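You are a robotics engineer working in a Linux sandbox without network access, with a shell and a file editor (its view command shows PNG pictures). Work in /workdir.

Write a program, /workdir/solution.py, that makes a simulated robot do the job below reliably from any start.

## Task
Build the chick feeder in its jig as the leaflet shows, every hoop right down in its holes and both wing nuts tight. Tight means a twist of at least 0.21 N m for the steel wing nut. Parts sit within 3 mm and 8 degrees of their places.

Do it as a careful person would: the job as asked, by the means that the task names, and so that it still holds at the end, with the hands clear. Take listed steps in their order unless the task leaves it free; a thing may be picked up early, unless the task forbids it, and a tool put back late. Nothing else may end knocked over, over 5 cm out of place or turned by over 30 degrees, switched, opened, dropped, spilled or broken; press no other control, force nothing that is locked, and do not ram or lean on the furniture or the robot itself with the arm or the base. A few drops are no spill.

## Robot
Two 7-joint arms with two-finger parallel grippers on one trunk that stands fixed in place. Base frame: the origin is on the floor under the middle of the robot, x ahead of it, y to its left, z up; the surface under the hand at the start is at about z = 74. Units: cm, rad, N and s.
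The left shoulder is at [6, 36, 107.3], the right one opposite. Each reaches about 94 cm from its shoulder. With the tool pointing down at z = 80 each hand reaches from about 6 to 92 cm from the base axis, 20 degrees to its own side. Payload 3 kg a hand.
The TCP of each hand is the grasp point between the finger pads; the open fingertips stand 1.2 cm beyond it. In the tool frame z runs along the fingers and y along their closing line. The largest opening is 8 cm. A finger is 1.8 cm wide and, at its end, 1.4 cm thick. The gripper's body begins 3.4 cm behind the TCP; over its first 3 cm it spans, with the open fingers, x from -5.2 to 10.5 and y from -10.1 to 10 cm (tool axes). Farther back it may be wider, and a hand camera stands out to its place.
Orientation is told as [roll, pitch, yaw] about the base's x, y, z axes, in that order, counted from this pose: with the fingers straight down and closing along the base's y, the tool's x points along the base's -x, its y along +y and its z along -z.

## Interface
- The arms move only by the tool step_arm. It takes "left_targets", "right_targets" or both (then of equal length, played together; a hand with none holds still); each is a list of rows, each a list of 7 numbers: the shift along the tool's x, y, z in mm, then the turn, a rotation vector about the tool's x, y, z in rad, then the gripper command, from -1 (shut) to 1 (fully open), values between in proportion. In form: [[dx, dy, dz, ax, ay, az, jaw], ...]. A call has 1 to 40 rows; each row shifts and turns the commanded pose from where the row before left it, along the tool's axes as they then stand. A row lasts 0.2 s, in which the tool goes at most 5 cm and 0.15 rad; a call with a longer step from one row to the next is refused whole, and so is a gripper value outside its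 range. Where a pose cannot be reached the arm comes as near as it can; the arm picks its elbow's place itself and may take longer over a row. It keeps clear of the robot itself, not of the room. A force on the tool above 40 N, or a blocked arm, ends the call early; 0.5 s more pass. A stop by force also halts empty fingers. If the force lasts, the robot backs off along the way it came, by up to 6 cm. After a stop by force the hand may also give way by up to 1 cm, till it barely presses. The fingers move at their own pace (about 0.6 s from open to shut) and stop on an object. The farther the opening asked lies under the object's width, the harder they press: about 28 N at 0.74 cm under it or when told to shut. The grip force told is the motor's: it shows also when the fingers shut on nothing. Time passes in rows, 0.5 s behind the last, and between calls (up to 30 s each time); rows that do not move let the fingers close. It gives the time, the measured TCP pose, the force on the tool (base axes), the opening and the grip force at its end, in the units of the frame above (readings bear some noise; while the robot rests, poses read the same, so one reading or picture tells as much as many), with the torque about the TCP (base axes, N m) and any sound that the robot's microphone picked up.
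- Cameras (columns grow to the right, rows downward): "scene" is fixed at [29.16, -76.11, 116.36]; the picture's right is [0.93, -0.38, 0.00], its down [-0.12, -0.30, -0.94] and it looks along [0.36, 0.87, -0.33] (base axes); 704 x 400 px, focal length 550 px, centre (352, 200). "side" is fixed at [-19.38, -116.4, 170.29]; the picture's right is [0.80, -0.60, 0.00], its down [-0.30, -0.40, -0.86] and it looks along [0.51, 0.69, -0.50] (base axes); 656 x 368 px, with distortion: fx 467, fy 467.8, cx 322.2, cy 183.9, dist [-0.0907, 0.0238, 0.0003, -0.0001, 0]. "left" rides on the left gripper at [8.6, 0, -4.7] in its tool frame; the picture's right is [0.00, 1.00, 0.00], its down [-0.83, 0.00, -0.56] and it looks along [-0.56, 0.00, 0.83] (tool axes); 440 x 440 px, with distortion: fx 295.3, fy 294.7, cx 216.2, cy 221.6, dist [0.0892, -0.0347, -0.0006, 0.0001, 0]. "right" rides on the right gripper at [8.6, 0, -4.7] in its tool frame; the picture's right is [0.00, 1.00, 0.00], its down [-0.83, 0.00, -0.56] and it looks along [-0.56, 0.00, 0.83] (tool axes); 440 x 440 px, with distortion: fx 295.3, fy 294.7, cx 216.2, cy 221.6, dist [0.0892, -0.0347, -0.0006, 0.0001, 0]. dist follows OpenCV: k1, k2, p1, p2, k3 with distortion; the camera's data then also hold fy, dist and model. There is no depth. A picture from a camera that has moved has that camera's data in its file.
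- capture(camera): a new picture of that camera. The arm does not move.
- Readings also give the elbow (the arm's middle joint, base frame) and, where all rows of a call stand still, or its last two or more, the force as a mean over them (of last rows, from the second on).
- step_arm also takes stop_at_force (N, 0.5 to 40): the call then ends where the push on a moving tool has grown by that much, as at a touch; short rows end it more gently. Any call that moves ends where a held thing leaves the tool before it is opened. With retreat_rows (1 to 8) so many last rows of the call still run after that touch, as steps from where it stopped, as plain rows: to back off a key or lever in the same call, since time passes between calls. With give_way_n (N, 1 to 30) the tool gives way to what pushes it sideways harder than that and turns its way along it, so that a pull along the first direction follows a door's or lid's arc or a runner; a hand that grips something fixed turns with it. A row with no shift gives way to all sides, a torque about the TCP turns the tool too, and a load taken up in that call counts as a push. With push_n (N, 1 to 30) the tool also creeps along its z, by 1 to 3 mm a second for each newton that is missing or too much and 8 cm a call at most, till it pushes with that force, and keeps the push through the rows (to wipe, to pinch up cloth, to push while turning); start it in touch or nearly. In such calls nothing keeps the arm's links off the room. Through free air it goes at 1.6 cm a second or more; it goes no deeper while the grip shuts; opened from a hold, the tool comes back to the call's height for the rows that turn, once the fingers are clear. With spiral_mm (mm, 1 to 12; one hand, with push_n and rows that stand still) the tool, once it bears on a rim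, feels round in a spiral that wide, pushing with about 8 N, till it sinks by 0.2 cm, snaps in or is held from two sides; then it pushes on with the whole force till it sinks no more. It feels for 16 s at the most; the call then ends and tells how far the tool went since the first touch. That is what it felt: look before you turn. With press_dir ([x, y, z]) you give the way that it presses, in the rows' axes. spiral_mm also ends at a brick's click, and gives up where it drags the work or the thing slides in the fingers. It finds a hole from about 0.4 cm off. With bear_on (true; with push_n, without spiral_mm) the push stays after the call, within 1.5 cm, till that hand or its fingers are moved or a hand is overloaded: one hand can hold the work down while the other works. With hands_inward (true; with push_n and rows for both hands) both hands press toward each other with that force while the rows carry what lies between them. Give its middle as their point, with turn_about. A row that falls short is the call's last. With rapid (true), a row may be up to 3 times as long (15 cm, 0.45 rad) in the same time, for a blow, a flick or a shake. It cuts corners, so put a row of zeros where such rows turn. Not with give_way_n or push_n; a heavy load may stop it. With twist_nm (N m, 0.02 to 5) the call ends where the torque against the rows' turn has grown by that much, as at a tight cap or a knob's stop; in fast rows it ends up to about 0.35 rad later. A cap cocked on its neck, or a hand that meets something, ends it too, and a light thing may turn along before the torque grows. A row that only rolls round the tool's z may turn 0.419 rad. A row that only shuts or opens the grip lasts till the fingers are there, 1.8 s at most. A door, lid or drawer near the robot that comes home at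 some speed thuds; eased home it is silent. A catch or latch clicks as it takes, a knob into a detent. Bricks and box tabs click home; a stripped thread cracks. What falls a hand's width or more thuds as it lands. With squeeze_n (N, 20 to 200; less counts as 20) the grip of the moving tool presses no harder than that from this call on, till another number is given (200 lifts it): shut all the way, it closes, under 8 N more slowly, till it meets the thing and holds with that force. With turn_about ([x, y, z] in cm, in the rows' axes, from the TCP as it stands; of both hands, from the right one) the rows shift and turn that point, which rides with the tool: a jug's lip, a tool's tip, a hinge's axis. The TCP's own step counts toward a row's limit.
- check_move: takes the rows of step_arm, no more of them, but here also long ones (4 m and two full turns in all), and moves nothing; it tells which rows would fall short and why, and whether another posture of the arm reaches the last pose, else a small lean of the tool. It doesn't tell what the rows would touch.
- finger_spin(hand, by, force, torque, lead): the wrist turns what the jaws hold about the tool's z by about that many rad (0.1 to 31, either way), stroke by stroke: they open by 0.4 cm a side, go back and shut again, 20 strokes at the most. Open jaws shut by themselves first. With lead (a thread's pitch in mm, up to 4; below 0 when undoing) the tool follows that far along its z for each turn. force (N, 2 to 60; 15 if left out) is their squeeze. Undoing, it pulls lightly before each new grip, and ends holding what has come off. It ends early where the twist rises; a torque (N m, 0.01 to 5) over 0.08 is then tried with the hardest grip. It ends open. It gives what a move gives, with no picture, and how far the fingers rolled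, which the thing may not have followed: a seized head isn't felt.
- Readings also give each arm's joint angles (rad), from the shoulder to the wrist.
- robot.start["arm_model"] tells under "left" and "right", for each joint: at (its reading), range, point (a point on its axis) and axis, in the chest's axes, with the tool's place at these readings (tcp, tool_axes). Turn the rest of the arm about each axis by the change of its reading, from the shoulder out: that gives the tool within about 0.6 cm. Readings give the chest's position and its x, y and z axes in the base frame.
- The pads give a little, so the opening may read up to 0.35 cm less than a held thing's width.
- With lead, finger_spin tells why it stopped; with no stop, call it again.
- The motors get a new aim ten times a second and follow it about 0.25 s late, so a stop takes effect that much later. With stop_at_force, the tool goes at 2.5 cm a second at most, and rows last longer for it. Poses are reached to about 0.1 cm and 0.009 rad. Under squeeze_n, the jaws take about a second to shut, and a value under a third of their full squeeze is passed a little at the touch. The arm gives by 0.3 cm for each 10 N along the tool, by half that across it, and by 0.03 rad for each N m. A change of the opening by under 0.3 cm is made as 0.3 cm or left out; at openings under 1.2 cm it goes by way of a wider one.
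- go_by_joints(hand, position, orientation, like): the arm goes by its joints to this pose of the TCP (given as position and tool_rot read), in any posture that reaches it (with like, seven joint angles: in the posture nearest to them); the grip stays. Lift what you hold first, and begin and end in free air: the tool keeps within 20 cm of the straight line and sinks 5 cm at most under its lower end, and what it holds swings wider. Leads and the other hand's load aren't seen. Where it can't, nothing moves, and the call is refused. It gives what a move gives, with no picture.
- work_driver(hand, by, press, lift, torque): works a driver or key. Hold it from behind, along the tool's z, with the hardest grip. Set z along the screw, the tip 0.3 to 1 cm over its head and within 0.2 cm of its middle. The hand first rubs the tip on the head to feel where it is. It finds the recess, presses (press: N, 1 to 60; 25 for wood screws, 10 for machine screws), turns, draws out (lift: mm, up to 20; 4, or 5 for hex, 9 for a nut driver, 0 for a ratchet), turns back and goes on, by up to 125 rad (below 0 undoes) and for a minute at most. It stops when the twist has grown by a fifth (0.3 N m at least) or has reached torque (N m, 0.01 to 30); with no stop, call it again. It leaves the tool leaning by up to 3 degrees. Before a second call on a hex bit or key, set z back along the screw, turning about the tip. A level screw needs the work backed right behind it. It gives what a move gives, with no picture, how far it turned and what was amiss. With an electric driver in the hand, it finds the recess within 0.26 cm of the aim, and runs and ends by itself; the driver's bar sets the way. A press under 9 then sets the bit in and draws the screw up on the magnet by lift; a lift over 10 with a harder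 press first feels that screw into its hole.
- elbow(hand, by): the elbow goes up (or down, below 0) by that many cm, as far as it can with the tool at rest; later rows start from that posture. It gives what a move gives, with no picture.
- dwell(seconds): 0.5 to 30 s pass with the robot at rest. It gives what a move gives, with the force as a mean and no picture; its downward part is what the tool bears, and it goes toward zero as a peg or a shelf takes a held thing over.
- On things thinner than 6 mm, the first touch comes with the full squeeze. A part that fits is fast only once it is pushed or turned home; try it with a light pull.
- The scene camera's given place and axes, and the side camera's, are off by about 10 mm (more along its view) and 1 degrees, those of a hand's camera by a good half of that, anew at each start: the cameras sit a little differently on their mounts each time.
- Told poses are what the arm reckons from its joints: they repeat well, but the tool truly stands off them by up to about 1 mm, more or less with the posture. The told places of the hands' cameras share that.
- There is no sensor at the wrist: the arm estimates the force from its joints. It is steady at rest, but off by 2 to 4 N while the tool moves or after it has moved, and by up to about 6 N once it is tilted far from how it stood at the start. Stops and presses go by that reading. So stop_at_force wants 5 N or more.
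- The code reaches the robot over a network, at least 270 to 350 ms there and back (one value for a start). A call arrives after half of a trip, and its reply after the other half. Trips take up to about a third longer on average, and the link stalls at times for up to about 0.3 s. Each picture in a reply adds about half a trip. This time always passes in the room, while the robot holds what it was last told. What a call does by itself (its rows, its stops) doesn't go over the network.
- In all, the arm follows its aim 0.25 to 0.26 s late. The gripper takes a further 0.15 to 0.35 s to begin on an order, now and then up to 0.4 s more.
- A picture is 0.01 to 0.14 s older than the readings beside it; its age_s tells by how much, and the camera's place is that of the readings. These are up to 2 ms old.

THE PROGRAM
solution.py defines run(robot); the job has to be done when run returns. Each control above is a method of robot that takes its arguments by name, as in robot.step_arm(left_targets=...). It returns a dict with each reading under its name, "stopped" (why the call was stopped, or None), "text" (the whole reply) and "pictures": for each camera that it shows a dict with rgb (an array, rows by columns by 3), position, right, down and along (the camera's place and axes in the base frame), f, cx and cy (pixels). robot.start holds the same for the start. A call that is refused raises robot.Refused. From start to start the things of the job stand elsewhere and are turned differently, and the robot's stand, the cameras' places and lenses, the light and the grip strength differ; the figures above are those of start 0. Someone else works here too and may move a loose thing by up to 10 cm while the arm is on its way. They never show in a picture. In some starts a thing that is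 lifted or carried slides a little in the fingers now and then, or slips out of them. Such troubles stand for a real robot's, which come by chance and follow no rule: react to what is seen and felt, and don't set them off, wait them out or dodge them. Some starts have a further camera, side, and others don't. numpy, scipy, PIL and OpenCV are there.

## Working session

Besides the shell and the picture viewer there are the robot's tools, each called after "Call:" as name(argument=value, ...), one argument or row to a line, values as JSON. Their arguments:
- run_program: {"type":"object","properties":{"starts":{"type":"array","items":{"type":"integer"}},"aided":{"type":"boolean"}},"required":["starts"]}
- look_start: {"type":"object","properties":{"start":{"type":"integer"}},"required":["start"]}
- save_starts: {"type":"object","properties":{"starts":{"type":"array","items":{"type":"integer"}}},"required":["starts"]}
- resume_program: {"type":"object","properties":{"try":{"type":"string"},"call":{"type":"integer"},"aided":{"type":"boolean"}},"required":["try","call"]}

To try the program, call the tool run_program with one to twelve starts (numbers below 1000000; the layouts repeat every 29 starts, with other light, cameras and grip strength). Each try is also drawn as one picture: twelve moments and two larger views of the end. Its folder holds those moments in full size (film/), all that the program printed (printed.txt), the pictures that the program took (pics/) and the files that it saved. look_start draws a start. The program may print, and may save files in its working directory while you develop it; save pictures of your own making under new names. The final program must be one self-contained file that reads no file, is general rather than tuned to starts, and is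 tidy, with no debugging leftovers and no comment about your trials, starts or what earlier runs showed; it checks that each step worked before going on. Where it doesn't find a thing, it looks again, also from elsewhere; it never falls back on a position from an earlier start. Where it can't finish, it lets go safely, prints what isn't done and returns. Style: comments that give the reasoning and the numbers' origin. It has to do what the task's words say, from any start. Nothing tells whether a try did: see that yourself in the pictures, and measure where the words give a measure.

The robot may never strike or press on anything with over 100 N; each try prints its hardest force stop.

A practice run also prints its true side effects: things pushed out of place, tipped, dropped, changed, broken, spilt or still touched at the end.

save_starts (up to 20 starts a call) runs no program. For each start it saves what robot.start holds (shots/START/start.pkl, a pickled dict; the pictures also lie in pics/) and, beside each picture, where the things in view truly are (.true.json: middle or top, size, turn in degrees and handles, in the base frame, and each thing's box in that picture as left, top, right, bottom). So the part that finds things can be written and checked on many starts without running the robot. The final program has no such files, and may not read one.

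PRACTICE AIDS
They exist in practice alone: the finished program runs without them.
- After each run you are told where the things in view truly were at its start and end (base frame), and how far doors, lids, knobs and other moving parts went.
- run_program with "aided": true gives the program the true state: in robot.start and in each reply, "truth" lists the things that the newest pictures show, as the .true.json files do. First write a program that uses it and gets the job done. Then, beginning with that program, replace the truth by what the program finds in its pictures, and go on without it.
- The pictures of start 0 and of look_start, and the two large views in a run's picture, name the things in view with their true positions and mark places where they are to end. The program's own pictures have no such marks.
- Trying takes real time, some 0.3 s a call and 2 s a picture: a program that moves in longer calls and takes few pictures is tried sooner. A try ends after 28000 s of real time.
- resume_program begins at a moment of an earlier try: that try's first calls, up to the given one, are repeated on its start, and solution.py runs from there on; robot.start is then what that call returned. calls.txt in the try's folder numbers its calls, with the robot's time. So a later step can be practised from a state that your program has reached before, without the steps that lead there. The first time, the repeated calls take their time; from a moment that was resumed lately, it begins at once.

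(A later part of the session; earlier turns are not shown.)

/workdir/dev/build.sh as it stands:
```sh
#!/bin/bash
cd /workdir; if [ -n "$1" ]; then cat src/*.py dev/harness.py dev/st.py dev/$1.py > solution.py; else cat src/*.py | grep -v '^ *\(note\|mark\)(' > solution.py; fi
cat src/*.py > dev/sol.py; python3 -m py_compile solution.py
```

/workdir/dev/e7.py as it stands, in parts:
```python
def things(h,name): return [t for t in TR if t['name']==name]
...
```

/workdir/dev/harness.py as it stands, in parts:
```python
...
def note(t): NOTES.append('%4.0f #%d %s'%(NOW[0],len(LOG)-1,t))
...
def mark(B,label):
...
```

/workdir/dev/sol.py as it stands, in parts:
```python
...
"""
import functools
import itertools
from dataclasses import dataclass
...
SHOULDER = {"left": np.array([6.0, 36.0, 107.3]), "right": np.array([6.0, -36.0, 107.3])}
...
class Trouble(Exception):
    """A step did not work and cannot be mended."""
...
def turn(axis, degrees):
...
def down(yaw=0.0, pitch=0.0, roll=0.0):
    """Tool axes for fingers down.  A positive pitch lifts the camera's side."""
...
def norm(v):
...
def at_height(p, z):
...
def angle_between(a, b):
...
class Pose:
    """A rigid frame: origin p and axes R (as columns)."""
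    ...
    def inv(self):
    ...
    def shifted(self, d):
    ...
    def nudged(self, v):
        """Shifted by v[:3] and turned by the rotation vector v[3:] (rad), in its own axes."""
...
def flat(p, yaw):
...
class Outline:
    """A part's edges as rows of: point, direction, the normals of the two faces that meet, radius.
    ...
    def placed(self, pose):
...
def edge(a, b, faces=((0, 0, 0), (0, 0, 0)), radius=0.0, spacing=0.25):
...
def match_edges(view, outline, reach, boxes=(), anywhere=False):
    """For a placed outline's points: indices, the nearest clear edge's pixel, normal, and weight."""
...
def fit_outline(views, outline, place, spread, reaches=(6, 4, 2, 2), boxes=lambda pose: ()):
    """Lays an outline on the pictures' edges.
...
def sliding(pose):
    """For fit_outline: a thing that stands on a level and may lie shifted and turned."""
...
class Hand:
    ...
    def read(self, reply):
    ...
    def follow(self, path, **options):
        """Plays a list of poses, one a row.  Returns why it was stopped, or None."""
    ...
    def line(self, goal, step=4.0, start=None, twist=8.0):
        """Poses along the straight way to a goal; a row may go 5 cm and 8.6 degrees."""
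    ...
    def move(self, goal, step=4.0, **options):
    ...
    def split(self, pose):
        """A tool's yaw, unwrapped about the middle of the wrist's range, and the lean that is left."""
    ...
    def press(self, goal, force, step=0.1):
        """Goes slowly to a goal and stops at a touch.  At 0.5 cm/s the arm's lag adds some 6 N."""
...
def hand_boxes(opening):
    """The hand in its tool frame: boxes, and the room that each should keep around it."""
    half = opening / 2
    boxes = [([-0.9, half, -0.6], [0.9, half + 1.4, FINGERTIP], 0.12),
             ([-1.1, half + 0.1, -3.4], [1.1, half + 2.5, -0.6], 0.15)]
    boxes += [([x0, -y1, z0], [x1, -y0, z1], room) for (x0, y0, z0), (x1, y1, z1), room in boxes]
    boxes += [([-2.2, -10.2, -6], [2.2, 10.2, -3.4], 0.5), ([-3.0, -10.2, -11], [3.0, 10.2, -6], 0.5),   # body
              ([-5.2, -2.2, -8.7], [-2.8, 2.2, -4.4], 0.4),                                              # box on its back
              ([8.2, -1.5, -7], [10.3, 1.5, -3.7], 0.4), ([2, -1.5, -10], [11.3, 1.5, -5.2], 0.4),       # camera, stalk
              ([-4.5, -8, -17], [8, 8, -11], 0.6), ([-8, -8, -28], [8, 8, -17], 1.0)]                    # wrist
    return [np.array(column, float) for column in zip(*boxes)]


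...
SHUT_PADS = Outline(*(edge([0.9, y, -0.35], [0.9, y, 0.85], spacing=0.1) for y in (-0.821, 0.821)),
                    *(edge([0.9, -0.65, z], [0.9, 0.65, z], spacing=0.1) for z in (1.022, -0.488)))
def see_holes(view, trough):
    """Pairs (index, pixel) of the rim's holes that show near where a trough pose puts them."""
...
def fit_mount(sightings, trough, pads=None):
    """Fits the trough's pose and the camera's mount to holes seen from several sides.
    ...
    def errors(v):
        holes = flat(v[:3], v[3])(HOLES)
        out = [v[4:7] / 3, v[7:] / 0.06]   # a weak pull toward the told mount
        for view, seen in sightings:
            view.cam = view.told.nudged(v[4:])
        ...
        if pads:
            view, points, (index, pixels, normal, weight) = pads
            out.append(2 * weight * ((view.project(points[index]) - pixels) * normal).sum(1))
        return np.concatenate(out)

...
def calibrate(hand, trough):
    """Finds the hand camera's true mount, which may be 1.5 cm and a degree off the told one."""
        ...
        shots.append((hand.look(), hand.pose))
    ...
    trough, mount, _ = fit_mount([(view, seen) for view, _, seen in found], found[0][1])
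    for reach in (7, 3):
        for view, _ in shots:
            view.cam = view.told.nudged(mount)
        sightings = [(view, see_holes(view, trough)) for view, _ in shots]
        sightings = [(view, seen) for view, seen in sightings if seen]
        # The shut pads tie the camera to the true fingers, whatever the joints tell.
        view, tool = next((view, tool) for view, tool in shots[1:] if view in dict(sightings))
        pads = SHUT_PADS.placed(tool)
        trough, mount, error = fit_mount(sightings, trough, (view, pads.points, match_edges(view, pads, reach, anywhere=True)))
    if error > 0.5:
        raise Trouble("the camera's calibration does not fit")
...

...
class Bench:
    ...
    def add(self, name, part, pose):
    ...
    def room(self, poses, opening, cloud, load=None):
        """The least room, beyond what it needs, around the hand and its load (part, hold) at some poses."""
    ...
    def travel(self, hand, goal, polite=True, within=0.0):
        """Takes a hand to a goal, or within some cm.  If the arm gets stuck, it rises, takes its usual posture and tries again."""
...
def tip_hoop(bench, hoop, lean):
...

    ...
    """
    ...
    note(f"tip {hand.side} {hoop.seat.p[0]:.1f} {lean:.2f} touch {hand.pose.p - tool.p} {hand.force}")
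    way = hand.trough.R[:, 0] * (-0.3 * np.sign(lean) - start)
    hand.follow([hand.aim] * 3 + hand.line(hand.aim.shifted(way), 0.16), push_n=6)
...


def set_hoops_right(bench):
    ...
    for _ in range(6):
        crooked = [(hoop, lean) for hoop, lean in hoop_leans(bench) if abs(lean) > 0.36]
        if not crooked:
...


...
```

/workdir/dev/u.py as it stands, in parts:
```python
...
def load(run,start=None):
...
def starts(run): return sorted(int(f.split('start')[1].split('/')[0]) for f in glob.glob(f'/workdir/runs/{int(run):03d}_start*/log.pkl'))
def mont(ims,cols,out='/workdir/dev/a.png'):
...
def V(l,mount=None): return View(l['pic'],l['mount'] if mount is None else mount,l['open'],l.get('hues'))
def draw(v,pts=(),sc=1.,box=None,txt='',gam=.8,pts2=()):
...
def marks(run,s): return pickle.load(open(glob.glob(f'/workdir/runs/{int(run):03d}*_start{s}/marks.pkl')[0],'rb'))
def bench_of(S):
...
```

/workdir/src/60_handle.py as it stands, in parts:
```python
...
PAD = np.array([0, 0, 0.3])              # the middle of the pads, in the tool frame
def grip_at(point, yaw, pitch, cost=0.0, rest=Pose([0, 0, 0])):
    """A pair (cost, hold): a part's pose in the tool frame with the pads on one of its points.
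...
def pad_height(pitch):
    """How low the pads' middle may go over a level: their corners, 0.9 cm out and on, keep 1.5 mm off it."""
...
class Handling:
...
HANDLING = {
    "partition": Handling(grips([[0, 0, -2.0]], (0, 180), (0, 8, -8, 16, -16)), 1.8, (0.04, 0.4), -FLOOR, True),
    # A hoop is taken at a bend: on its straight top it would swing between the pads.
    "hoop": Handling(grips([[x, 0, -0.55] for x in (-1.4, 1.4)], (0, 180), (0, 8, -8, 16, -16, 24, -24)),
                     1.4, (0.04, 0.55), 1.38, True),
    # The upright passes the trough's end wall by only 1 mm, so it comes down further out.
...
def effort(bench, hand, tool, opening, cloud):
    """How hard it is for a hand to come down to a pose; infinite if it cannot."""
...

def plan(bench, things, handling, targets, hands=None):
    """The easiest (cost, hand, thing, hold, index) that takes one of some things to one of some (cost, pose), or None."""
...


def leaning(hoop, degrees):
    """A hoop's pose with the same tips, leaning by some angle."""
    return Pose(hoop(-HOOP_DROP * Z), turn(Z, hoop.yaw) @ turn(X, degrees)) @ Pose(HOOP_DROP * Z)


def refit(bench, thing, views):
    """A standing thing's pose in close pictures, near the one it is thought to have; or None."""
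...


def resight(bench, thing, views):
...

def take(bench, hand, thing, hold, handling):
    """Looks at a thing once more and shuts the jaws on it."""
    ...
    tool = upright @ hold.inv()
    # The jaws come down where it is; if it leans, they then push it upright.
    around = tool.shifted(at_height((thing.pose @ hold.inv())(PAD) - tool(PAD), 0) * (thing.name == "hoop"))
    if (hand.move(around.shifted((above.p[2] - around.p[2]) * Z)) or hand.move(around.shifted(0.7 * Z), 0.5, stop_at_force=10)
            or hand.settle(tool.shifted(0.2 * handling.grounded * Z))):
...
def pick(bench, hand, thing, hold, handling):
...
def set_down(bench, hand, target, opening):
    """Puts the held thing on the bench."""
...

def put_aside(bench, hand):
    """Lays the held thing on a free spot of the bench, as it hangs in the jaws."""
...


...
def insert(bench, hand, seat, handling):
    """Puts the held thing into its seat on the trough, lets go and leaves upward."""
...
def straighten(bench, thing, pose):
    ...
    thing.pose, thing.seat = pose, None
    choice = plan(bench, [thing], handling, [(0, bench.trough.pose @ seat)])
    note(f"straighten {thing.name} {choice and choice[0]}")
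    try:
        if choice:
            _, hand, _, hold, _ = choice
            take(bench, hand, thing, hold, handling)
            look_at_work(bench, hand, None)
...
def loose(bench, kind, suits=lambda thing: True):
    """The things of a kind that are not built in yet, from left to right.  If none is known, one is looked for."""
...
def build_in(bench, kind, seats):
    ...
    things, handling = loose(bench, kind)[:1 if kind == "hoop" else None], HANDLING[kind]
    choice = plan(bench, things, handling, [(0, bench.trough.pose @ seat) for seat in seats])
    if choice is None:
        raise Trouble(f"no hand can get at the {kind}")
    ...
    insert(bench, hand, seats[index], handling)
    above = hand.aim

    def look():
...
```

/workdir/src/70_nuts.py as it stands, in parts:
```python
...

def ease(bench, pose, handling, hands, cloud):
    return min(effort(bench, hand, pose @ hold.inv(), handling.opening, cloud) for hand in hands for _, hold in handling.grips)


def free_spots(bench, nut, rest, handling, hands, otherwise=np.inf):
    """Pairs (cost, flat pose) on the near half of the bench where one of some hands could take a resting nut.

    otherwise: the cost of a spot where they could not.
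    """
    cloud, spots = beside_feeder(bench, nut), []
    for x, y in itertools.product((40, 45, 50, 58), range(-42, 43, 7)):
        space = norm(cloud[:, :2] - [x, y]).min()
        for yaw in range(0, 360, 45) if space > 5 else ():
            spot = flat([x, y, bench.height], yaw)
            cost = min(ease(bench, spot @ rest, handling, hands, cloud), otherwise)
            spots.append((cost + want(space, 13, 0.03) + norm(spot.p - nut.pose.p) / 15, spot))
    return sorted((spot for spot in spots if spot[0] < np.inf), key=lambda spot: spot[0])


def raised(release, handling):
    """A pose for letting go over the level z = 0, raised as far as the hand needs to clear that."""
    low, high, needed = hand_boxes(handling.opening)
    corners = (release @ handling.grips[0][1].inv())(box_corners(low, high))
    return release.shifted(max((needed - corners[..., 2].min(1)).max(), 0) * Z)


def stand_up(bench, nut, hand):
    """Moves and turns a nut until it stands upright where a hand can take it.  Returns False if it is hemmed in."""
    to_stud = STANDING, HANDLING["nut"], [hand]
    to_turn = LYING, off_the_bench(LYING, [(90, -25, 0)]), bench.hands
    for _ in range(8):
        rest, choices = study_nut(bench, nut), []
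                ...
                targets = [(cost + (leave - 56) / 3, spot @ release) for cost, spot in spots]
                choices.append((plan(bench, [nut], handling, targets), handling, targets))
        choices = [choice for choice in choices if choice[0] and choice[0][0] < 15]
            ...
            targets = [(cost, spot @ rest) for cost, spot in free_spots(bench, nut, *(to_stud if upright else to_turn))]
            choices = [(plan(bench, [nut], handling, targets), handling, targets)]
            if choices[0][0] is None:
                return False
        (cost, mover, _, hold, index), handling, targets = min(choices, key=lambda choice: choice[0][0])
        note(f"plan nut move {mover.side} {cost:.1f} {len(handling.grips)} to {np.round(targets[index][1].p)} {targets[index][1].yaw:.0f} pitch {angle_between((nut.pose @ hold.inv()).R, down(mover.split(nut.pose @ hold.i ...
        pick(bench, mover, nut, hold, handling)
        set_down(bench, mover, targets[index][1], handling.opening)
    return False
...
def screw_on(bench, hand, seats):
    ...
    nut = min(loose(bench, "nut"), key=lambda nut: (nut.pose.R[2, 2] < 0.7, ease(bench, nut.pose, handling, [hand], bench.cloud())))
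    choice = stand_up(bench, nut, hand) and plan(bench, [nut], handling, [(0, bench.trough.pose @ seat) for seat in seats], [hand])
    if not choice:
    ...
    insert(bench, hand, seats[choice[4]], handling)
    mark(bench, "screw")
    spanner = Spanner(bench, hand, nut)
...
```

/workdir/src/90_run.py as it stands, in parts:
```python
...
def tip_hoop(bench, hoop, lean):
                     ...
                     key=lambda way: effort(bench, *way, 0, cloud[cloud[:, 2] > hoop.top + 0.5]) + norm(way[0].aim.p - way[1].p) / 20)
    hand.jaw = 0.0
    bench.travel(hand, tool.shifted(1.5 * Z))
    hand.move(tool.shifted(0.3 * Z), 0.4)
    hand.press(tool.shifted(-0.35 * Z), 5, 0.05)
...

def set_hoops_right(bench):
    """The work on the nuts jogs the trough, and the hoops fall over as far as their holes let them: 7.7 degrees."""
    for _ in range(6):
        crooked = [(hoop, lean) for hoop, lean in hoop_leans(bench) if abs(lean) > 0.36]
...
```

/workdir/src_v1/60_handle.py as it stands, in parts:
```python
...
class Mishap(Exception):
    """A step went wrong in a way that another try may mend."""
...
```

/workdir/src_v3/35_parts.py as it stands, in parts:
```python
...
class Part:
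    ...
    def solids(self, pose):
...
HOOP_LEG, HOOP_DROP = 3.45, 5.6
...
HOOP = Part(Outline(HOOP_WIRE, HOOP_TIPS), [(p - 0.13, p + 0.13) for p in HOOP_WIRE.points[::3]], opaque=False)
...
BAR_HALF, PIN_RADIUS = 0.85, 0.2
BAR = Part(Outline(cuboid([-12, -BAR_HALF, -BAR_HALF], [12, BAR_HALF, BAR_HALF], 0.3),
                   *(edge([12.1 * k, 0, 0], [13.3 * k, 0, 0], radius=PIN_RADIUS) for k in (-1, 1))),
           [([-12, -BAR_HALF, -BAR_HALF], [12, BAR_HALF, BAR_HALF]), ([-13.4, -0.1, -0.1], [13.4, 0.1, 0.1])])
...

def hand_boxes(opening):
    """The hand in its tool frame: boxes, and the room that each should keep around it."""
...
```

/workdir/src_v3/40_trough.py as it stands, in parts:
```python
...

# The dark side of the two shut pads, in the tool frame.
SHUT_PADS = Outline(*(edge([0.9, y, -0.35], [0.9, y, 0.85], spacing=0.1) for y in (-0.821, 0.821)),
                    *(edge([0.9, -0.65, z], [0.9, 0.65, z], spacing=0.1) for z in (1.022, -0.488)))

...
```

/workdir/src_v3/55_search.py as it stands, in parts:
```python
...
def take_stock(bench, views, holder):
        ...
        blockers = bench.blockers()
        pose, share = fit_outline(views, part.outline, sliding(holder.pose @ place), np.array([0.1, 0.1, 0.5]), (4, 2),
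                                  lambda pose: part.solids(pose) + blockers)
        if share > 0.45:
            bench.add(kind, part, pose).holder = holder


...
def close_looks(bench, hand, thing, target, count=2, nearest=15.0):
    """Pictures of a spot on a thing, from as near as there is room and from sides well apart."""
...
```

```bash
cd /workdir && cp -r src src_v4 && python3 - <<'EOF'
def sub(p,a,b,n=1):
    s=open(p).read(); assert s.count(a)>=1,(p,a); open(p,'w').write(s.replace(a,b) if n==0 else s.replace(a,b,n))
sub('src/10_base.py','import functools\n','import copy\nimport functools\n')
sub('src/40_trough.py','''    for reach in (7, 3):
        for view, _ in shots:
            view.cam = view.told.nudged(mount)
        sightings = [(view, see_holes(view, trough)) for view, _ in shots]
        sightings = [(view, seen) for view, seen in sightings if seen]
        # The shut pads tie the camera to the true fingers, whatever the joints tell.
        view, tool = next((view, tool) for view, tool in shots[1:] if view in dict(sightings))
        pads = SHUT_PADS.placed(tool)
        trough, mount, error = fit_mount(sightings, trough, (view, pads.points, match_edges(view, pads, reach, anywhere=True)))
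''','''    # The shut pads tie the camera to the true fingers, whatever the joints tell.  They show alike in
    # all the pictures, so their median has no edges of the bench that could be taken for them.
    still, pads = copy.copy(shots[1][0]), SHUT_PADS.placed(shots[1][1])
    still.rgb = np.median([view.rgb for view, _ in shots], axis=0)
    for reach in (10, 5, 3):
        for view in [still] + [view for view, _ in shots]:
            view.cam = view.told.nudged(mount)
        sightings = [(view, see_holes(view, trough)) for view, _ in shots]
        trough, mount, error = fit_mount([(view, seen) for view, seen in sightings if seen], trough,
                                         (still, pads.points, match_edges(still, pads, reach, anywhere=True)))
''')
sub('src/40_trough.py','''            view, points, (index, pixels, normal, weight) = pads
''','''            view, points, (index, pixels, normal, weight) = pads
            view.cam = view.told.nudged(v[4:])
''')
sub('src/35_parts.py','''             ([-1.1, half + 0.1, -3.4], [1.1, half + 2.5, -0.6], 0.15)]''','''             ([-1.1, half + 0.4, -1.3], [1.1, half + 1.85, -0.6], 0.15), ([-1.1, half + 0.6, -3.4], [1.1, half + 2.5, -1.3], 0.15)]''')
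sub('src/90_run.py',"(-0.3 * np.sign(lean) - start)","(-0.22 * np.sign(lean) - start)")
sub('src/90_run.py',"if abs(lean) > 0.36]","if abs(lean) > 0.43]")
EOF
dev/build.sh e19; cat > dev/t3.py <<'EOF'
from u import *
import sol
class H:
    pass
def recal(run,s,side):
    L=[l for l in load(run,s) if l['side']==side and l['tag']=='calibrate']
    h=H(); h.sign=1; it=iter(L)
    def look():
        l=next(it); h.pose=Pose(l['p'],l['R']); return V(l,np.zeros(6))
    h.look=look; h.follow=lambda p:None; h.swing=lambda g:None
    calibrate(h,flat([60,0,79.35],90))
    return h
if __name__=='__main__':
  for run in (26,30):
    for s in starts(run):
      hs=[recal(run,s,side) for side in ('left','right')]
      print(s,*['z %.2f'%(h.trough.p[2]-79.35) for h in hs],np.round(hs[0].trough.p-hs[1].trough.p,2))
EOF
cd dev; python3 t3.py
```

```text
0 z 0.00 z -0.02 [0.12 0.04 0.02]
1 z -0.02 z -0.10 [-0.06  0.06  0.08]
2 z -0.06 z 0.05 [ 0.03 -0.09 -0.1 ]
3 z -0.01 z -0.03 [-0.03  0.02  0.02]
4 z 0.03 z -0.04 [0.02 0.14 0.08]
5 z 0.03 z 0.10 [-0.02  0.01 -0.07]
6 z -0.03 z 0.02 [-0.11 -0.   -0.06]
7 z -0.04 z 0.04 [ 0.04 -0.03 -0.09]
8 z -0.03 z -0.02 [-0.03  0.01 -0.01]
9 z -0.05 z 0.00 [ 0.04 -0.12 -0.06]
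10 z 0.03 z 0.01 [0.02 0.02 0.03]
11 z -0.02 z -0.01 [ 0.03  0.09 -0.01]
100 z 0.02 z 0.03 [-0.02  0.06 -0.01]
101 z 0.03 z 0.00 [0.09 0.04 0.03]
102 z -0.07 z -0.05 [ 0.02  0.01 -0.03]
103 z -0.03 z -0.01 [ 0.07 -0.01 -0.02]
104 z 0.07 z 0.02 [ 0.08 -0.    0.04]
105 z 0.36 z 0.08 [ 0.13 -0.06  0.29]
106 z 0.03 z 0.02 [-0.17 -0.13  0.02]
107 z 0.00 z 0.00 [ 0.06 -0.03 -0.  ]
108 z -0.02 z 0.03 [-0.04  0.09 -0.05]
109 z 0.03 z 0.03 [0.04 0.05 0.  ]
110 z -0.01 z 0.02 [ 0.14  0.07 -0.03]
111 z -0.04 z -0.04 [-0.08 -0.06  0.  ]
```

```bash
cd /workdir && cat > dev/t1.py <<'EOF'
from t3 import *
ims=[]; me=sol.match_edges
def spy(v,o,reach,**k):
    r=me(v,o,reach,**k); vv=copy.copy(v); vv.rgb=v.rgb.astype(np.uint8)
    im=draw(vv,o.points,4,(156,270,276,390),gam=.55)
    for u,w in zip(r[1],r[3]): c=(u-[156,270]+.5)*4; cv2.circle(im,(int(c[0]),int(c[1])),1+int(2*w),(0,0,255),-1)
    ims.append(im); return r
sol.match_edges=spy
fm=sol.fit_mount
def spy2(*a):
    r=fm(*a); print(r[0].p,r[1][:3],np.degrees(r[1][3:]),r[2]); return r
sol.fit_mount=spy2
recal(30,105,'left'); recal(30,105,'right')
mont(ims,3)
EOF
cd dev; python3 t1.py
```

```text
[59.109 -1.971 79.311] [-0.541  0.636 -0.144] [ 0.203  0.05  -0.249] 0.2643716174107027
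[59.08  -1.97  79.709] [-0.468  0.559 -0.369] [-0.29  -0.135 -0.15 ] 0.1577589499891161
[59.08  -1.971 79.717] [-0.47   0.563 -0.377] [-0.287 -0.131 -0.158] 0.159605748232579
[59.08  -1.97  79.712] [-0.47   0.561 -0.372] [-0.287 -0.13  -0.162] 0.15171700826091694
[58.973 -1.912 79.296] [ 0.357  0.55  -0.308] [ 0.841 -0.601 -0.091] 0.30496355475553116
[58.955 -1.906 79.423] [ 0.341  0.399 -0.278] [ 0.411 -0.555 -0.091] 0.1093324108850311
[58.955 -1.906 79.422] [ 0.341  0.396 -0.277] [ 0.403 -0.555 -0.092] 0.10515958949531523
[58.955 -1.906 79.425] [ 0.341  0.4   -0.28 ] [ 0.41  -0.556 -0.09 ] 0.11159935579519242
```

View /workdir/dev/a.png

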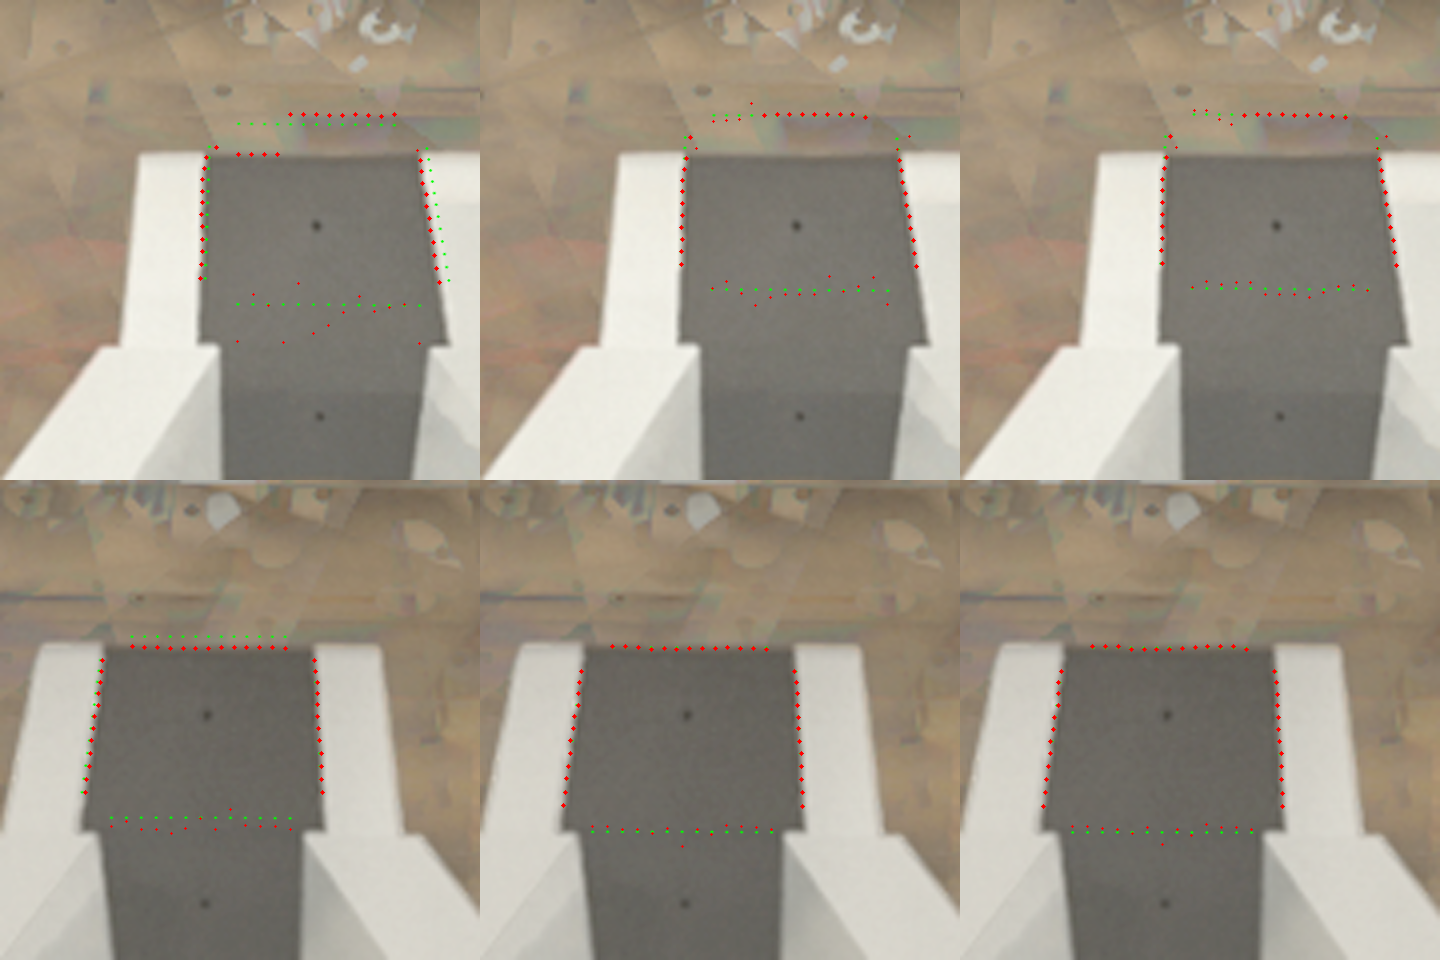

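```bash
cd /workdir && cat > dev/ed.py <<'EOF'
def sub(p,a,b,n=1):
    p='/workdir/src/'+p; s=open(p).read(); assert s.count(a)>=1,(p,a[:80]); open(p,'w').write(s.replace(a,b) if n==0 else s.replace(a,b,n))
def between(p,a,b,new):
    p='/workdir/src/'+p; s=open(p).read(); i=s.index(a); j=s.index(b,i+1) if b else len(s); open(p,'w').write(s[:i]+new+s[j:])
EOF
cd dev && python3 - <<'EOF'
from ed import *
sub('40_trough.py','''# The dark side of the two shut pads, in the tool frame.
SHUT_PADS = Outline(*(edge([0.9, y, -0.35], [0.9, y, 0.85], spacing=0.1) for y in (-0.821, 0.821)),
                    *(edge([0.9, -0.65, z], [0.9, 0.65, z], spacing=0.1) for z in (1.022, -0.488)))''','''# The dark side of the two shut pads and the ends of the white fingers beside them, in the tool frame.
SHUT_PADS = Outline(*(edge([0.9, y, -0.35], [0.9, y, 0.85], spacing=0.1) for y in (-0.821, 0.821)),
                    edge([0.9, -0.65, 1.022], [0.9, 0.65, 1.022], spacing=0.1),
                    *(edge([0.9, 0.92 * k, 1.04], [0.9, 1.22 * k, 1.04], spacing=0.04) for k in (-1, 1)))''')
sub('40_trough.py','so their median has','so their mean has')
sub('40_trough.py','np.median([view.rgb for view, _ in shots], axis=0)','np.mean([view.rgb for view, _ in shots], axis=0)')
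sub('40_trough.py','for reach in (10, 5, 3):','for reach in (0, 13, 4):')
sub('40_trough.py','(still, pads.points, match','reach and (still, pads.points, match')
EOF
cd ..; dev/build.sh e19; cd dev; python3 t3.py | paste - - - ; python3 t1.py | head -4
```

```text
0 z -0.01 z -0.00 [ 0.12  0.04 -0.01]	1 z -0.02 z -0.10 [-0.06  0.06  0.08]	2 z -0.06 z 0.05 [ 0.04 -0.09 -0.11]
3 z 0.00 z -0.03 [-0.03  0.02  0.03]	4 z 0.04 z -0.04 [0.03 0.14 0.07]	5 z 0.03 z 0.12 [-0.01  0.01 -0.1 ]
6 z -0.01 z 0.03 [-0.11 -0.   -0.04]	7 z -0.05 z 0.02 [ 0.04 -0.03 -0.08]	8 z -0.03 z -0.04 [-0.04  0.01  0.01]
9 z -0.04 z 0.04 [ 0.04 -0.12 -0.07]	10 z 0.03 z 0.01 [0.02 0.02 0.02]	11 z -0.03 z -0.01 [ 0.03  0.09 -0.02]
100 z -0.00 z 0.04 [-0.01  0.06 -0.04]	101 z 0.04 z 0.04 [ 0.1   0.03 -0.  ]	102 z -0.09 z -0.05 [ 0.02  0.01 -0.04]
103 z -0.03 z 0.01 [ 0.07 -0.01 -0.04]	104 z 0.07 z 0.02 [ 0.07 -0.    0.05]	105 z 0.00 z 0.07 [ 0.13 -0.06 -0.06]
106 z 0.03 z 0.02 [-0.17 -0.13  0.  ]	107 z -0.02 z 0.03 [ 0.06 -0.03 -0.06]	108 z -0.02 z 0.03 [-0.04  0.09 -0.05]
109 z 0.03 z 0.04 [ 0.04  0.05 -0.01]	110 z -0.03 z 0.02 [ 0.14  0.07 -0.05]	111 z -0.03 z -0.04 [-0.08 -0.06  0.  ]
[59.109 -1.971 79.311] [-0.541  0.636 -0.144] [ 0.203  0.05  -0.249] 0.2643716174107027
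[59.089 -1.965 79.477] [-0.487  0.531 -0.147] [-0.157 -0.083 -0.156] 0.09673807011506597
[59.084 -1.965 79.339] [-0.47   0.313 -0.011] [-0.542 -0.125 -0.128] 0.1885021135698821
[59.082 -1.966 79.352] [-0.471  0.304 -0.023] [-0.574 -0.125 -0.143] 0.18245200537573777
```

View /workdir/dev/a.png

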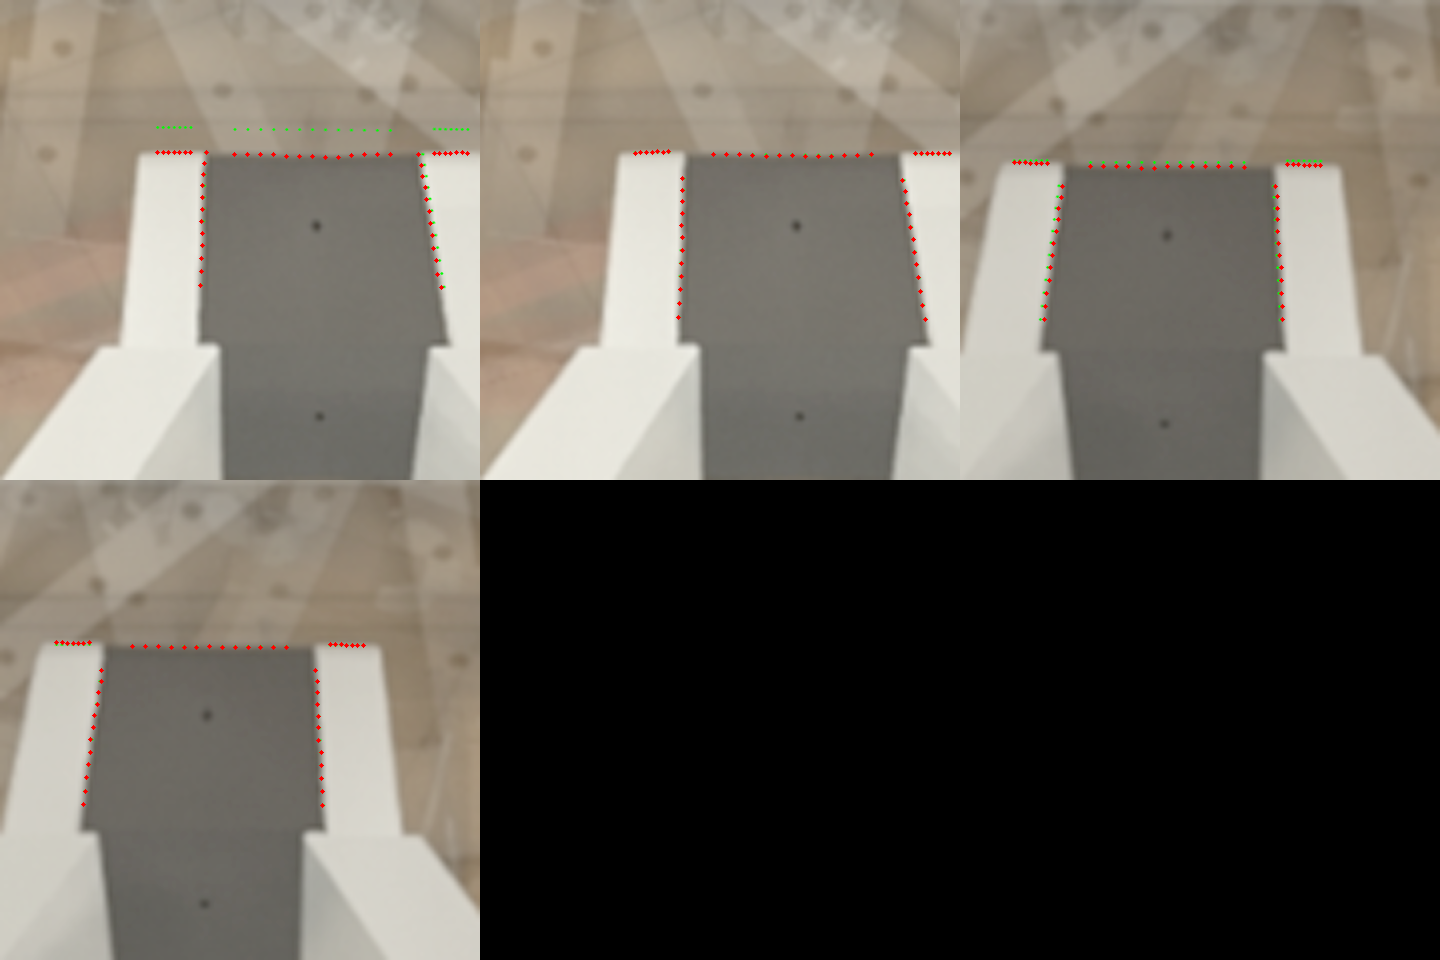

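```bash
cd /workdir/dev && python3 - <<'EOF'
from ed import *
# --- hoops in the rack
sub('60_handle.py','''    # The jaws come down where it is; if it leans, they then push it upright.
    around = tool.shifted(at_height((thing.pose @ hold.inv())(PAD) - tool(PAD), 0) * (thing.name == "hoop"))
''','''    around = between_hoops(bench, thing, hold, views, hand.jaw) if thing.name == "hoop" and thing.holder else tool
''')
sub('60_handle.py','''def take(bench,''','''def between_hoops(bench, hoop, hold, views, opening):
    """Where the jaws can come down around a hoop in the rack, in which it and its neighbours may lean by 13 degrees."""
    near = [t for t in bench.things if t.holder is hoop.holder and t is not hoop and norm(t.pose.p - hoop.pose.p) < 5]
    cloud = np.vstack([pose(HOOP.cloud) for pose in [hoop.pose] + [refit(bench, t, views) or t.pose for t in near]])
    tool = leaning(hoop.pose, 0) @ hold.inv()
    return max((tool.shifted(aside * tool.R[:, 1]) for aside in np.arange(-1.6, 1.65, 0.1)),
               key=lambda pose: min(bench.room([pose], opening, cloud), 1.2) - 0.5 * norm(pose(hold.p) - hoop.pose.p)
               - 9 * (norm(pose(hold.p) - hoop.pose.p) > opening / 2))


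def take(bench,''')
sub('55_search.py','''        pose, share = fit_outline(views, part.outline, sliding(holder.pose @ place), np.array([0.1, 0.1, 0.5]), (4, 2),
                                  lambda pose: part.solids(pose) + blockers)
        if share > 0.45:
            bench.add(kind, part, pose).holder = holder
''','''        for lean in (0, 12, -12) if kind == "hoop" else [0]:
            pose, share = fit_outline(views, part.outline, sliding(leaning(holder.pose @ place, lean)), np.array([0.1, 0.1, 0.5]),
                                      (4, 2), lambda pose: part.solids(pose) + blockers)
            if share > (0.6 if lean else 0.45):
                bench.add(kind, part, leaning(pose, 0)).holder = holder
                break
''')
between('60_handle.py','def leaning(','def refit(','')
sub('35_parts.py','''def hand_boxes(''','''def leaning(hoop, degrees):
    """A hoop's pose with the same tips, leaning by some angle."""
    return Pose(hoop(-HOOP_DROP * Z), turn(Z, hoop.yaw) @ turn(X, degrees)) @ Pose(HOOP_DROP * Z)


def hand_boxes(''')
# --- dragging
sub('60_handle.py','''def put_aside(''','''def drag(bench, hand, tool, way, step):
    """Lays the fingertips on something, at a tool pose, and draws it along a way.  Returns False if nothing was there."""
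    bench.travel(hand, tool.shifted(1.5 * Z))
    hand.move(tool.shifted(0.3 * Z), 0.4)
    touched = hand.press(tool.shifted(-0.35 * Z), 5, 0.05)
    note(f"drag {hand.side} {np.round(tool.p, 1)} {np.round(way, 2)} touch {bool(touched)} {hand.pose.p - tool.p} {hand.force}")
    if touched:
        hand.follow([hand.aim] * 3 + hand.line(hand.aim.shifted(way), step), push_n=6)
    note(f"    drawn {hand.pose.p - tool.p} {hand.force}")
    hand.move(hand.aim.shifted(1.5 * Z), 0.3)
    return touched


def draw_out(bench, bar):
    """Slides a bar that lies too near the leaflet or the feeder for the hand's wide body to where it can be taken."""
    cloud, targets = bench.cloud([bar]), []
    low = cKDTree(cloud[cloud[:, 2] < bar.top + 1])
    for way in itertools.product((0, -5, 5, -10, 10), np.arange(-10, 10.5, 1)):
        way = bar.pose.R[:, :2] @ way
        gaps = [low.query(bar.pose(BAR.cloud) + share * way)[0].min() for share in np.linspace(0, 1, 8)]
        if min(gaps) >= min(gaps[0], 1.0):
            targets.append((ease(bench, bar.pose.shifted(way), HANDLING["bar"], bench.hands, cloud) + norm(way) / 4, bar.pose.shifted(way)))
    # Open jaws in line with it, a fingertip on either side of its middle, keep it from turning.
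    handling = Handling([grip_at(np.array([x, 0, BAR_HALF + pad_height(pitch) - 0.15]), yaw, pitch, abs(x) / 2)
                         for x in (0, -3, 3) for yaw in (90, -90) for pitch in (0, 10, -10)], 8.0, ())
    choice = plan(bench, [bar], handling, [target for target in targets if target[0] < np.inf], touching=True)
    if choice is None:
        raise Trouble("no hand can get at the bar")
    _, hand, _, hold, target = choice
    hand.jaw = handling.opening
    resight(bench, bar, close_looks(bench, hand, bar, bar.pose.p, 1, 19))
    if not drag(bench, hand, bar.pose @ hold.inv(), target.p - bar.pose.p, 0.5):
        raise Mishap(bar, "was not under the fingers")
    bar.pose = target


def put_aside(''')
between('90_run.py','''    hand.jaw = 0.0
    bench.travel(hand, tool.shifted(1.5 * Z))''','\n\ndef set_hoops_right','''    hand.jaw = 0.0
    drag(bench, hand, tool, hand.trough.R[:, 0] * (-0.22 * np.sign(lean) - start), 0.16)
''')
# --- plan returns the target itself
between('60_handle.py','def plan(','def refit(','''def ease(bench, pose, handling, hands, cloud):
    """The least effort with which one of some hands could take a thing at some pose."""
    return min(effort(bench, hand, pose @ hold.inv(), handling.opening, cloud) for hand in hands for _, hold in handling.grips)


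def plan(bench, things, handling, targets, hands=None, touching=False):
    """The easiest (cost, hand, thing, hold, target) that takes one of some things to one of some (cost, pose), or None."""
    cloud, starts, best = bench.cloud(things if touching else ()), [], None
    for hand, thing, (cost, hold) in itertools.product(hands or bench.hands, things, handling.grips):
        tool = thing.pose @ hold.inv()
        cost += effort(bench, hand, tool, handling.opening, cloud) + norm(tool.p - SHOULDER[hand.side]) / 100
        if cost < np.inf:
            starts.append((cost, hand, thing, hold))
    for cost, hand, thing, hold in sorted(starts, key=lambda start: start[0]):
        cloud = bench.cloud([thing])
        for extra, target in targets:
            if best is None or cost + extra < best[0]:
                total = cost + extra + effort(bench, hand, target @ hold.inv(), handling.opening, cloud)
                if total < (best[0] if best else np.inf):
                    best = total, hand, thing, hold, target
    return best


def plan_seating(bench, things, seats, hands=None):
    """The easiest (hand, thing, hold, seat) that takes one of some things to one of some seats on the trough, or None."""
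    choice = plan(bench, things, HANDLING[things[0].name], [(0, bench.trough.pose @ seat) for seat in seats], hands)
    note(f"plan {things[0].name} {choice and (choice[1].side, round(choice[0], 1), np.round(choice[2].pose.p, 1))}")
    return choice and (*choice[1:4], bench.trough.pose.inv() @ choice[4])


''')
sub('60_handle.py','''    choice = plan(bench, [thing], handling, [(0, bench.trough.pose @ seat)])
    note(f"straighten {thing.name} {choice and choice[0]}")
''','''    note(f"straighten {thing.name}")
    choice = plan_seating(bench, [thing], [seat])
''')
sub('60_handle.py','_, hand, _, hold, _ = choice\n            take','hand, _, hold, _ = choice\n            take')
between('60_handle.py','''    choice = plan(bench, things, handling, [(0, bench.trough.pose @ seat) for seat in seats])
    if choice is None:''','    above = hand.aim\n','''    choice = plan_seating(bench, things, seats)
    if choice is None and kind == "bar":
        draw_out(bench, things[0])
        choice = plan_seating(bench, things, seats)
    if choice is None:
        raise Mishap(things[0], "is out of the hands' reach")
    hand, thing, hold, seat = choice
    pick(bench, hand, thing, hold, handling)
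    insert(bench, hand, seat, handling)
''')
between('70_nuts.py','def ease(','def free_spots(','')
sub('70_nuts.py','choices.append((plan(bench, [nut], handling, targets), handling, targets))','choices.append((plan(bench, [nut], handling, targets), handling))')
sub('70_nuts.py','choices = [(plan(bench, [nut], handling, targets), handling, targets)]','choices = [(plan(bench, [nut], handling, targets), handling)]')
sub('70_nuts.py','(cost, mover, _, hold, index), handling, targets = min','(_, mover, _, hold, target), handling = min')
between('70_nuts.py','        note(f"plan nut move','        pick(bench, mover','''        note(f"plan nut move {mover.side} {len(handling.grips)} to {np.round(target.p)} {target.yaw:.0f} pitch {angle_between((nut.pose @ hold.inv()).R, down(mover.split(nut.pose @ hold.inv())[0])):.0f} yaw {mover.split(nut.pose @ hold.inv())[0]:.0f} -> {mover.split(target @ hold.inv())[0]:.0f}")
''')
sub('70_nuts.py','set_down(bench, mover, targets[index][1], handling.opening)','set_down(bench, mover, target, handling.opening)')
between('70_nuts.py','    choice = stand_up(bench, nut, hand) and','    mark(bench, "screw")','''    choice = stand_up(bench, nut, hand) and plan_seating(bench, [nut], seats, [hand])
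    if not choice:
        raise Mishap(nut, "is out of the hand's reach")
    pick(bench, hand, nut, choice[2], handling)
    insert(bench, hand, choice[3], handling)
''')
EOF
cd ..; dev/build.sh e19; cat > dev/t1.py <<'EOF'
from u import *
import time
class Stop(Exception): pass
def fake(B,h,bar,*a): raise Stop
pl=sol.plan
def spy(*a,**k):
    r=pl(*a,**k)
    if r and k: print(round(r[0],1),r[1].side,(r[2].pose@r[3].inv()).p,r[1].split(r[2].pose@r[3].inv())[0],r[4].p-r[2].pose.p)
    return r
sol.close_looks=fake; sol.plan=spy
for s in (106,109,110):
    B=bench_of(marks(30,s)[-1]); t0=time.time()
    try: draw_out(B,loose(B,'bar')[0])
    except Stop: print(time.time()-t0)
EOF
cd dev; python3 t1.py; python3 state.py 30 109;  W=200 ./n.sh 30 103 'trough\|STOP' | grep 'study\|^.\{9,12\}  \(right\|left\)\|nut' | head -40
```

```text
4.2 right [ 79.747 -11.827  76.91 ] -0.05964570485478049 [-4.005 -4.996  0.   ]
5.712321758270264
2.7 right [ 81.286 -28.93   76.927] 3.400109180171114 [-4.991 -0.297  0.   ]
10.637091636657715
1.9 right [ 77.944 -27.816  76.927] -0.018245178460141176 [-2.     0.001  0.   ]
10.264860153198242
0:step@None | 1:step@54 | 2:step@54 | 3:step@100 | 4:step@126 | 5:step@151 | 6:step@178 | 7:step@206 | 8:step@235 | 9:step@264 | 10:step@292 | 11:step@320 | 12:step@351 | 13:step@379 | 14:step@409 | 15:step@434 | 16:step@457 | 17:screw@488 | 18:tighten@585 | 19:step@625 | 20:screw@657 | 21:tighten@753 | 22:step@842 | 23:step@906
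  98 #26 study [0.48, 0.56, 0.95, 0.95, 0.94, 0.7, 0.93, 0.72, 0.61, 0.65]
  98 #26   right [ 67.8 -16.3  74.7] [0.02 1.   0.  ]
 123 #28 study [0.6, 0.55, 1.02, 1.02, 1.01, 0.76, 0.9, 1.0, 0.7, 0.68]
 123 #28   right [ 69.8 -21.5  74.7] [0.02 1.   0.  ]
 123 #28 plan nut move right 6.2 1 to [40. -7. 75.] 46 pitch 8 yaw 191 -> 135
 137 #30 refit nut 0.91 117 moved [0.   0.07 0.  ] 1.8
 144 #31 refit nut 0.88 86 moved [-0.01  0.01 -0.01] 0.8
 176 #33 study [0.95, 0.82, 0.41, 0.39, 0.39, 0.4, 0.38, 0.39, 0.39, 0.36]
 176 #33   right [39.4 -6.5 74.9] [0. 0. 1.]
 741 #137 study [0.97, 0.76, 0.46, 0.39, 0.44, 0.39, 0.37, 0.41, 0.45, 0.44]
 741 #137   right [39.4 -6.4 74.9] [0. 0. 1.]
 757 #139 refit nut 0.86 117 moved [ 0.08 -0.02 -0.12] 0.7
 762 #140 refit nut 0.90 82 moved [-0.05  0.02 -0.04] 0.3
 772 #141 hold nut 0.80 [-0.02  0.    0.03] [0.  0.1 0. ]
 774 #142 hold nut 0.79 [-0.03 -0.   -0.01] [0.  0.1 0.1]
1116 #155 study [0.48, 0.47, 0.98, 0.98, 0.97, 0.96, 0.96, 0.95, 0.76, 0.85]
1116 #155   right [ 67.8 -16.3  74.7] [0.01 1.   0.  ]
1116 #155 plan nut move right 7.7 960 to [ 41. -15.  75.] -135 pitch 9 yaw 174 -> 0
1144 #157 refit nut 0.85 109 moved [-0.02  0.04 -0.01] 1.8
1148 #158 refit nut 0.83 78 moved [ 0.01 -0.    0.01] 0.3
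1187 #160 study [0.56, 0.54, 0.95, 0.66, 1.0, 0.8, 0.59, 0.56, 0.57, 0.56]
1187 #160   right [ 40.4 -14.1  74.7] [0.32 0.95 0.  ]
1187 #160 plan nut move right 2.9 1 to [ 40. -13.  75.] 16 pitch 0 yaw -44 -> 90
1197 #162 refit nut 0.84 120 moved [-0.04  0.   -0.  ] 1.3
1205 #163 refit nut 0.84 91 moved [ 0.02  0.   -0.02] 0.8
1213 #163 MISHAP the nut was not between the jaws [ 41.098 -14.815  74.659]
1225 #167 study [0.52, 0.53, 0.94, 0.7, 0.58, 0.61, 0.99, 0.82, 0.57, 0.55]
1225 #167   right [ 45.4 -17.1  74.6] [-0.32  0.95  0.  ]
1225 #167 plan nut move right 3.8 1 to [ 40. -20.  75.] -16 pitch 0 yaw 148 -> 90
1232 #169 refit nut 0.86 120 moved [ 0.02 -0.01 -0.03] 1.1
1239 #170 refit nut 0.84 92 moved [ 0.    0.03 -0.01] 0.8
1268 #172 study [0.93, 0.93, 0.37, 0.38, 0.39, 0.41, 0.42, 0.42, 0.45, 0.36]
1268 #172   right [ 40.  -20.3  75. ] [0. 0. 1.]
1268 #172 plan nut move right 1.3 960 to [ 40. -21.  74.] -135 pitch 0 yaw -24 -> 45
1279 #174 refit nut 0.84 80 moved [-0.01  0.02 -0.05] 0.1
1284 #175 refit nut 0.89 91 moved [ 0.03  0.01 -0.04] 0.2
1306 #177 study [0.95, 0.71, 0.42, 0.37, 0.44, 0.37, 0.37, 0.41, 0.34, 0.3]
1306 #177   right [ 40.  -21.1  74.9] [0. 0. 1.]
1328 #179 refit nut 0.78 117 moved [-0.05 -0.03 -0.07] 0.5
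1336 #180 refit nut 0.82 80 moved [ 0.01 -0.02 -0.02] 0.6
```

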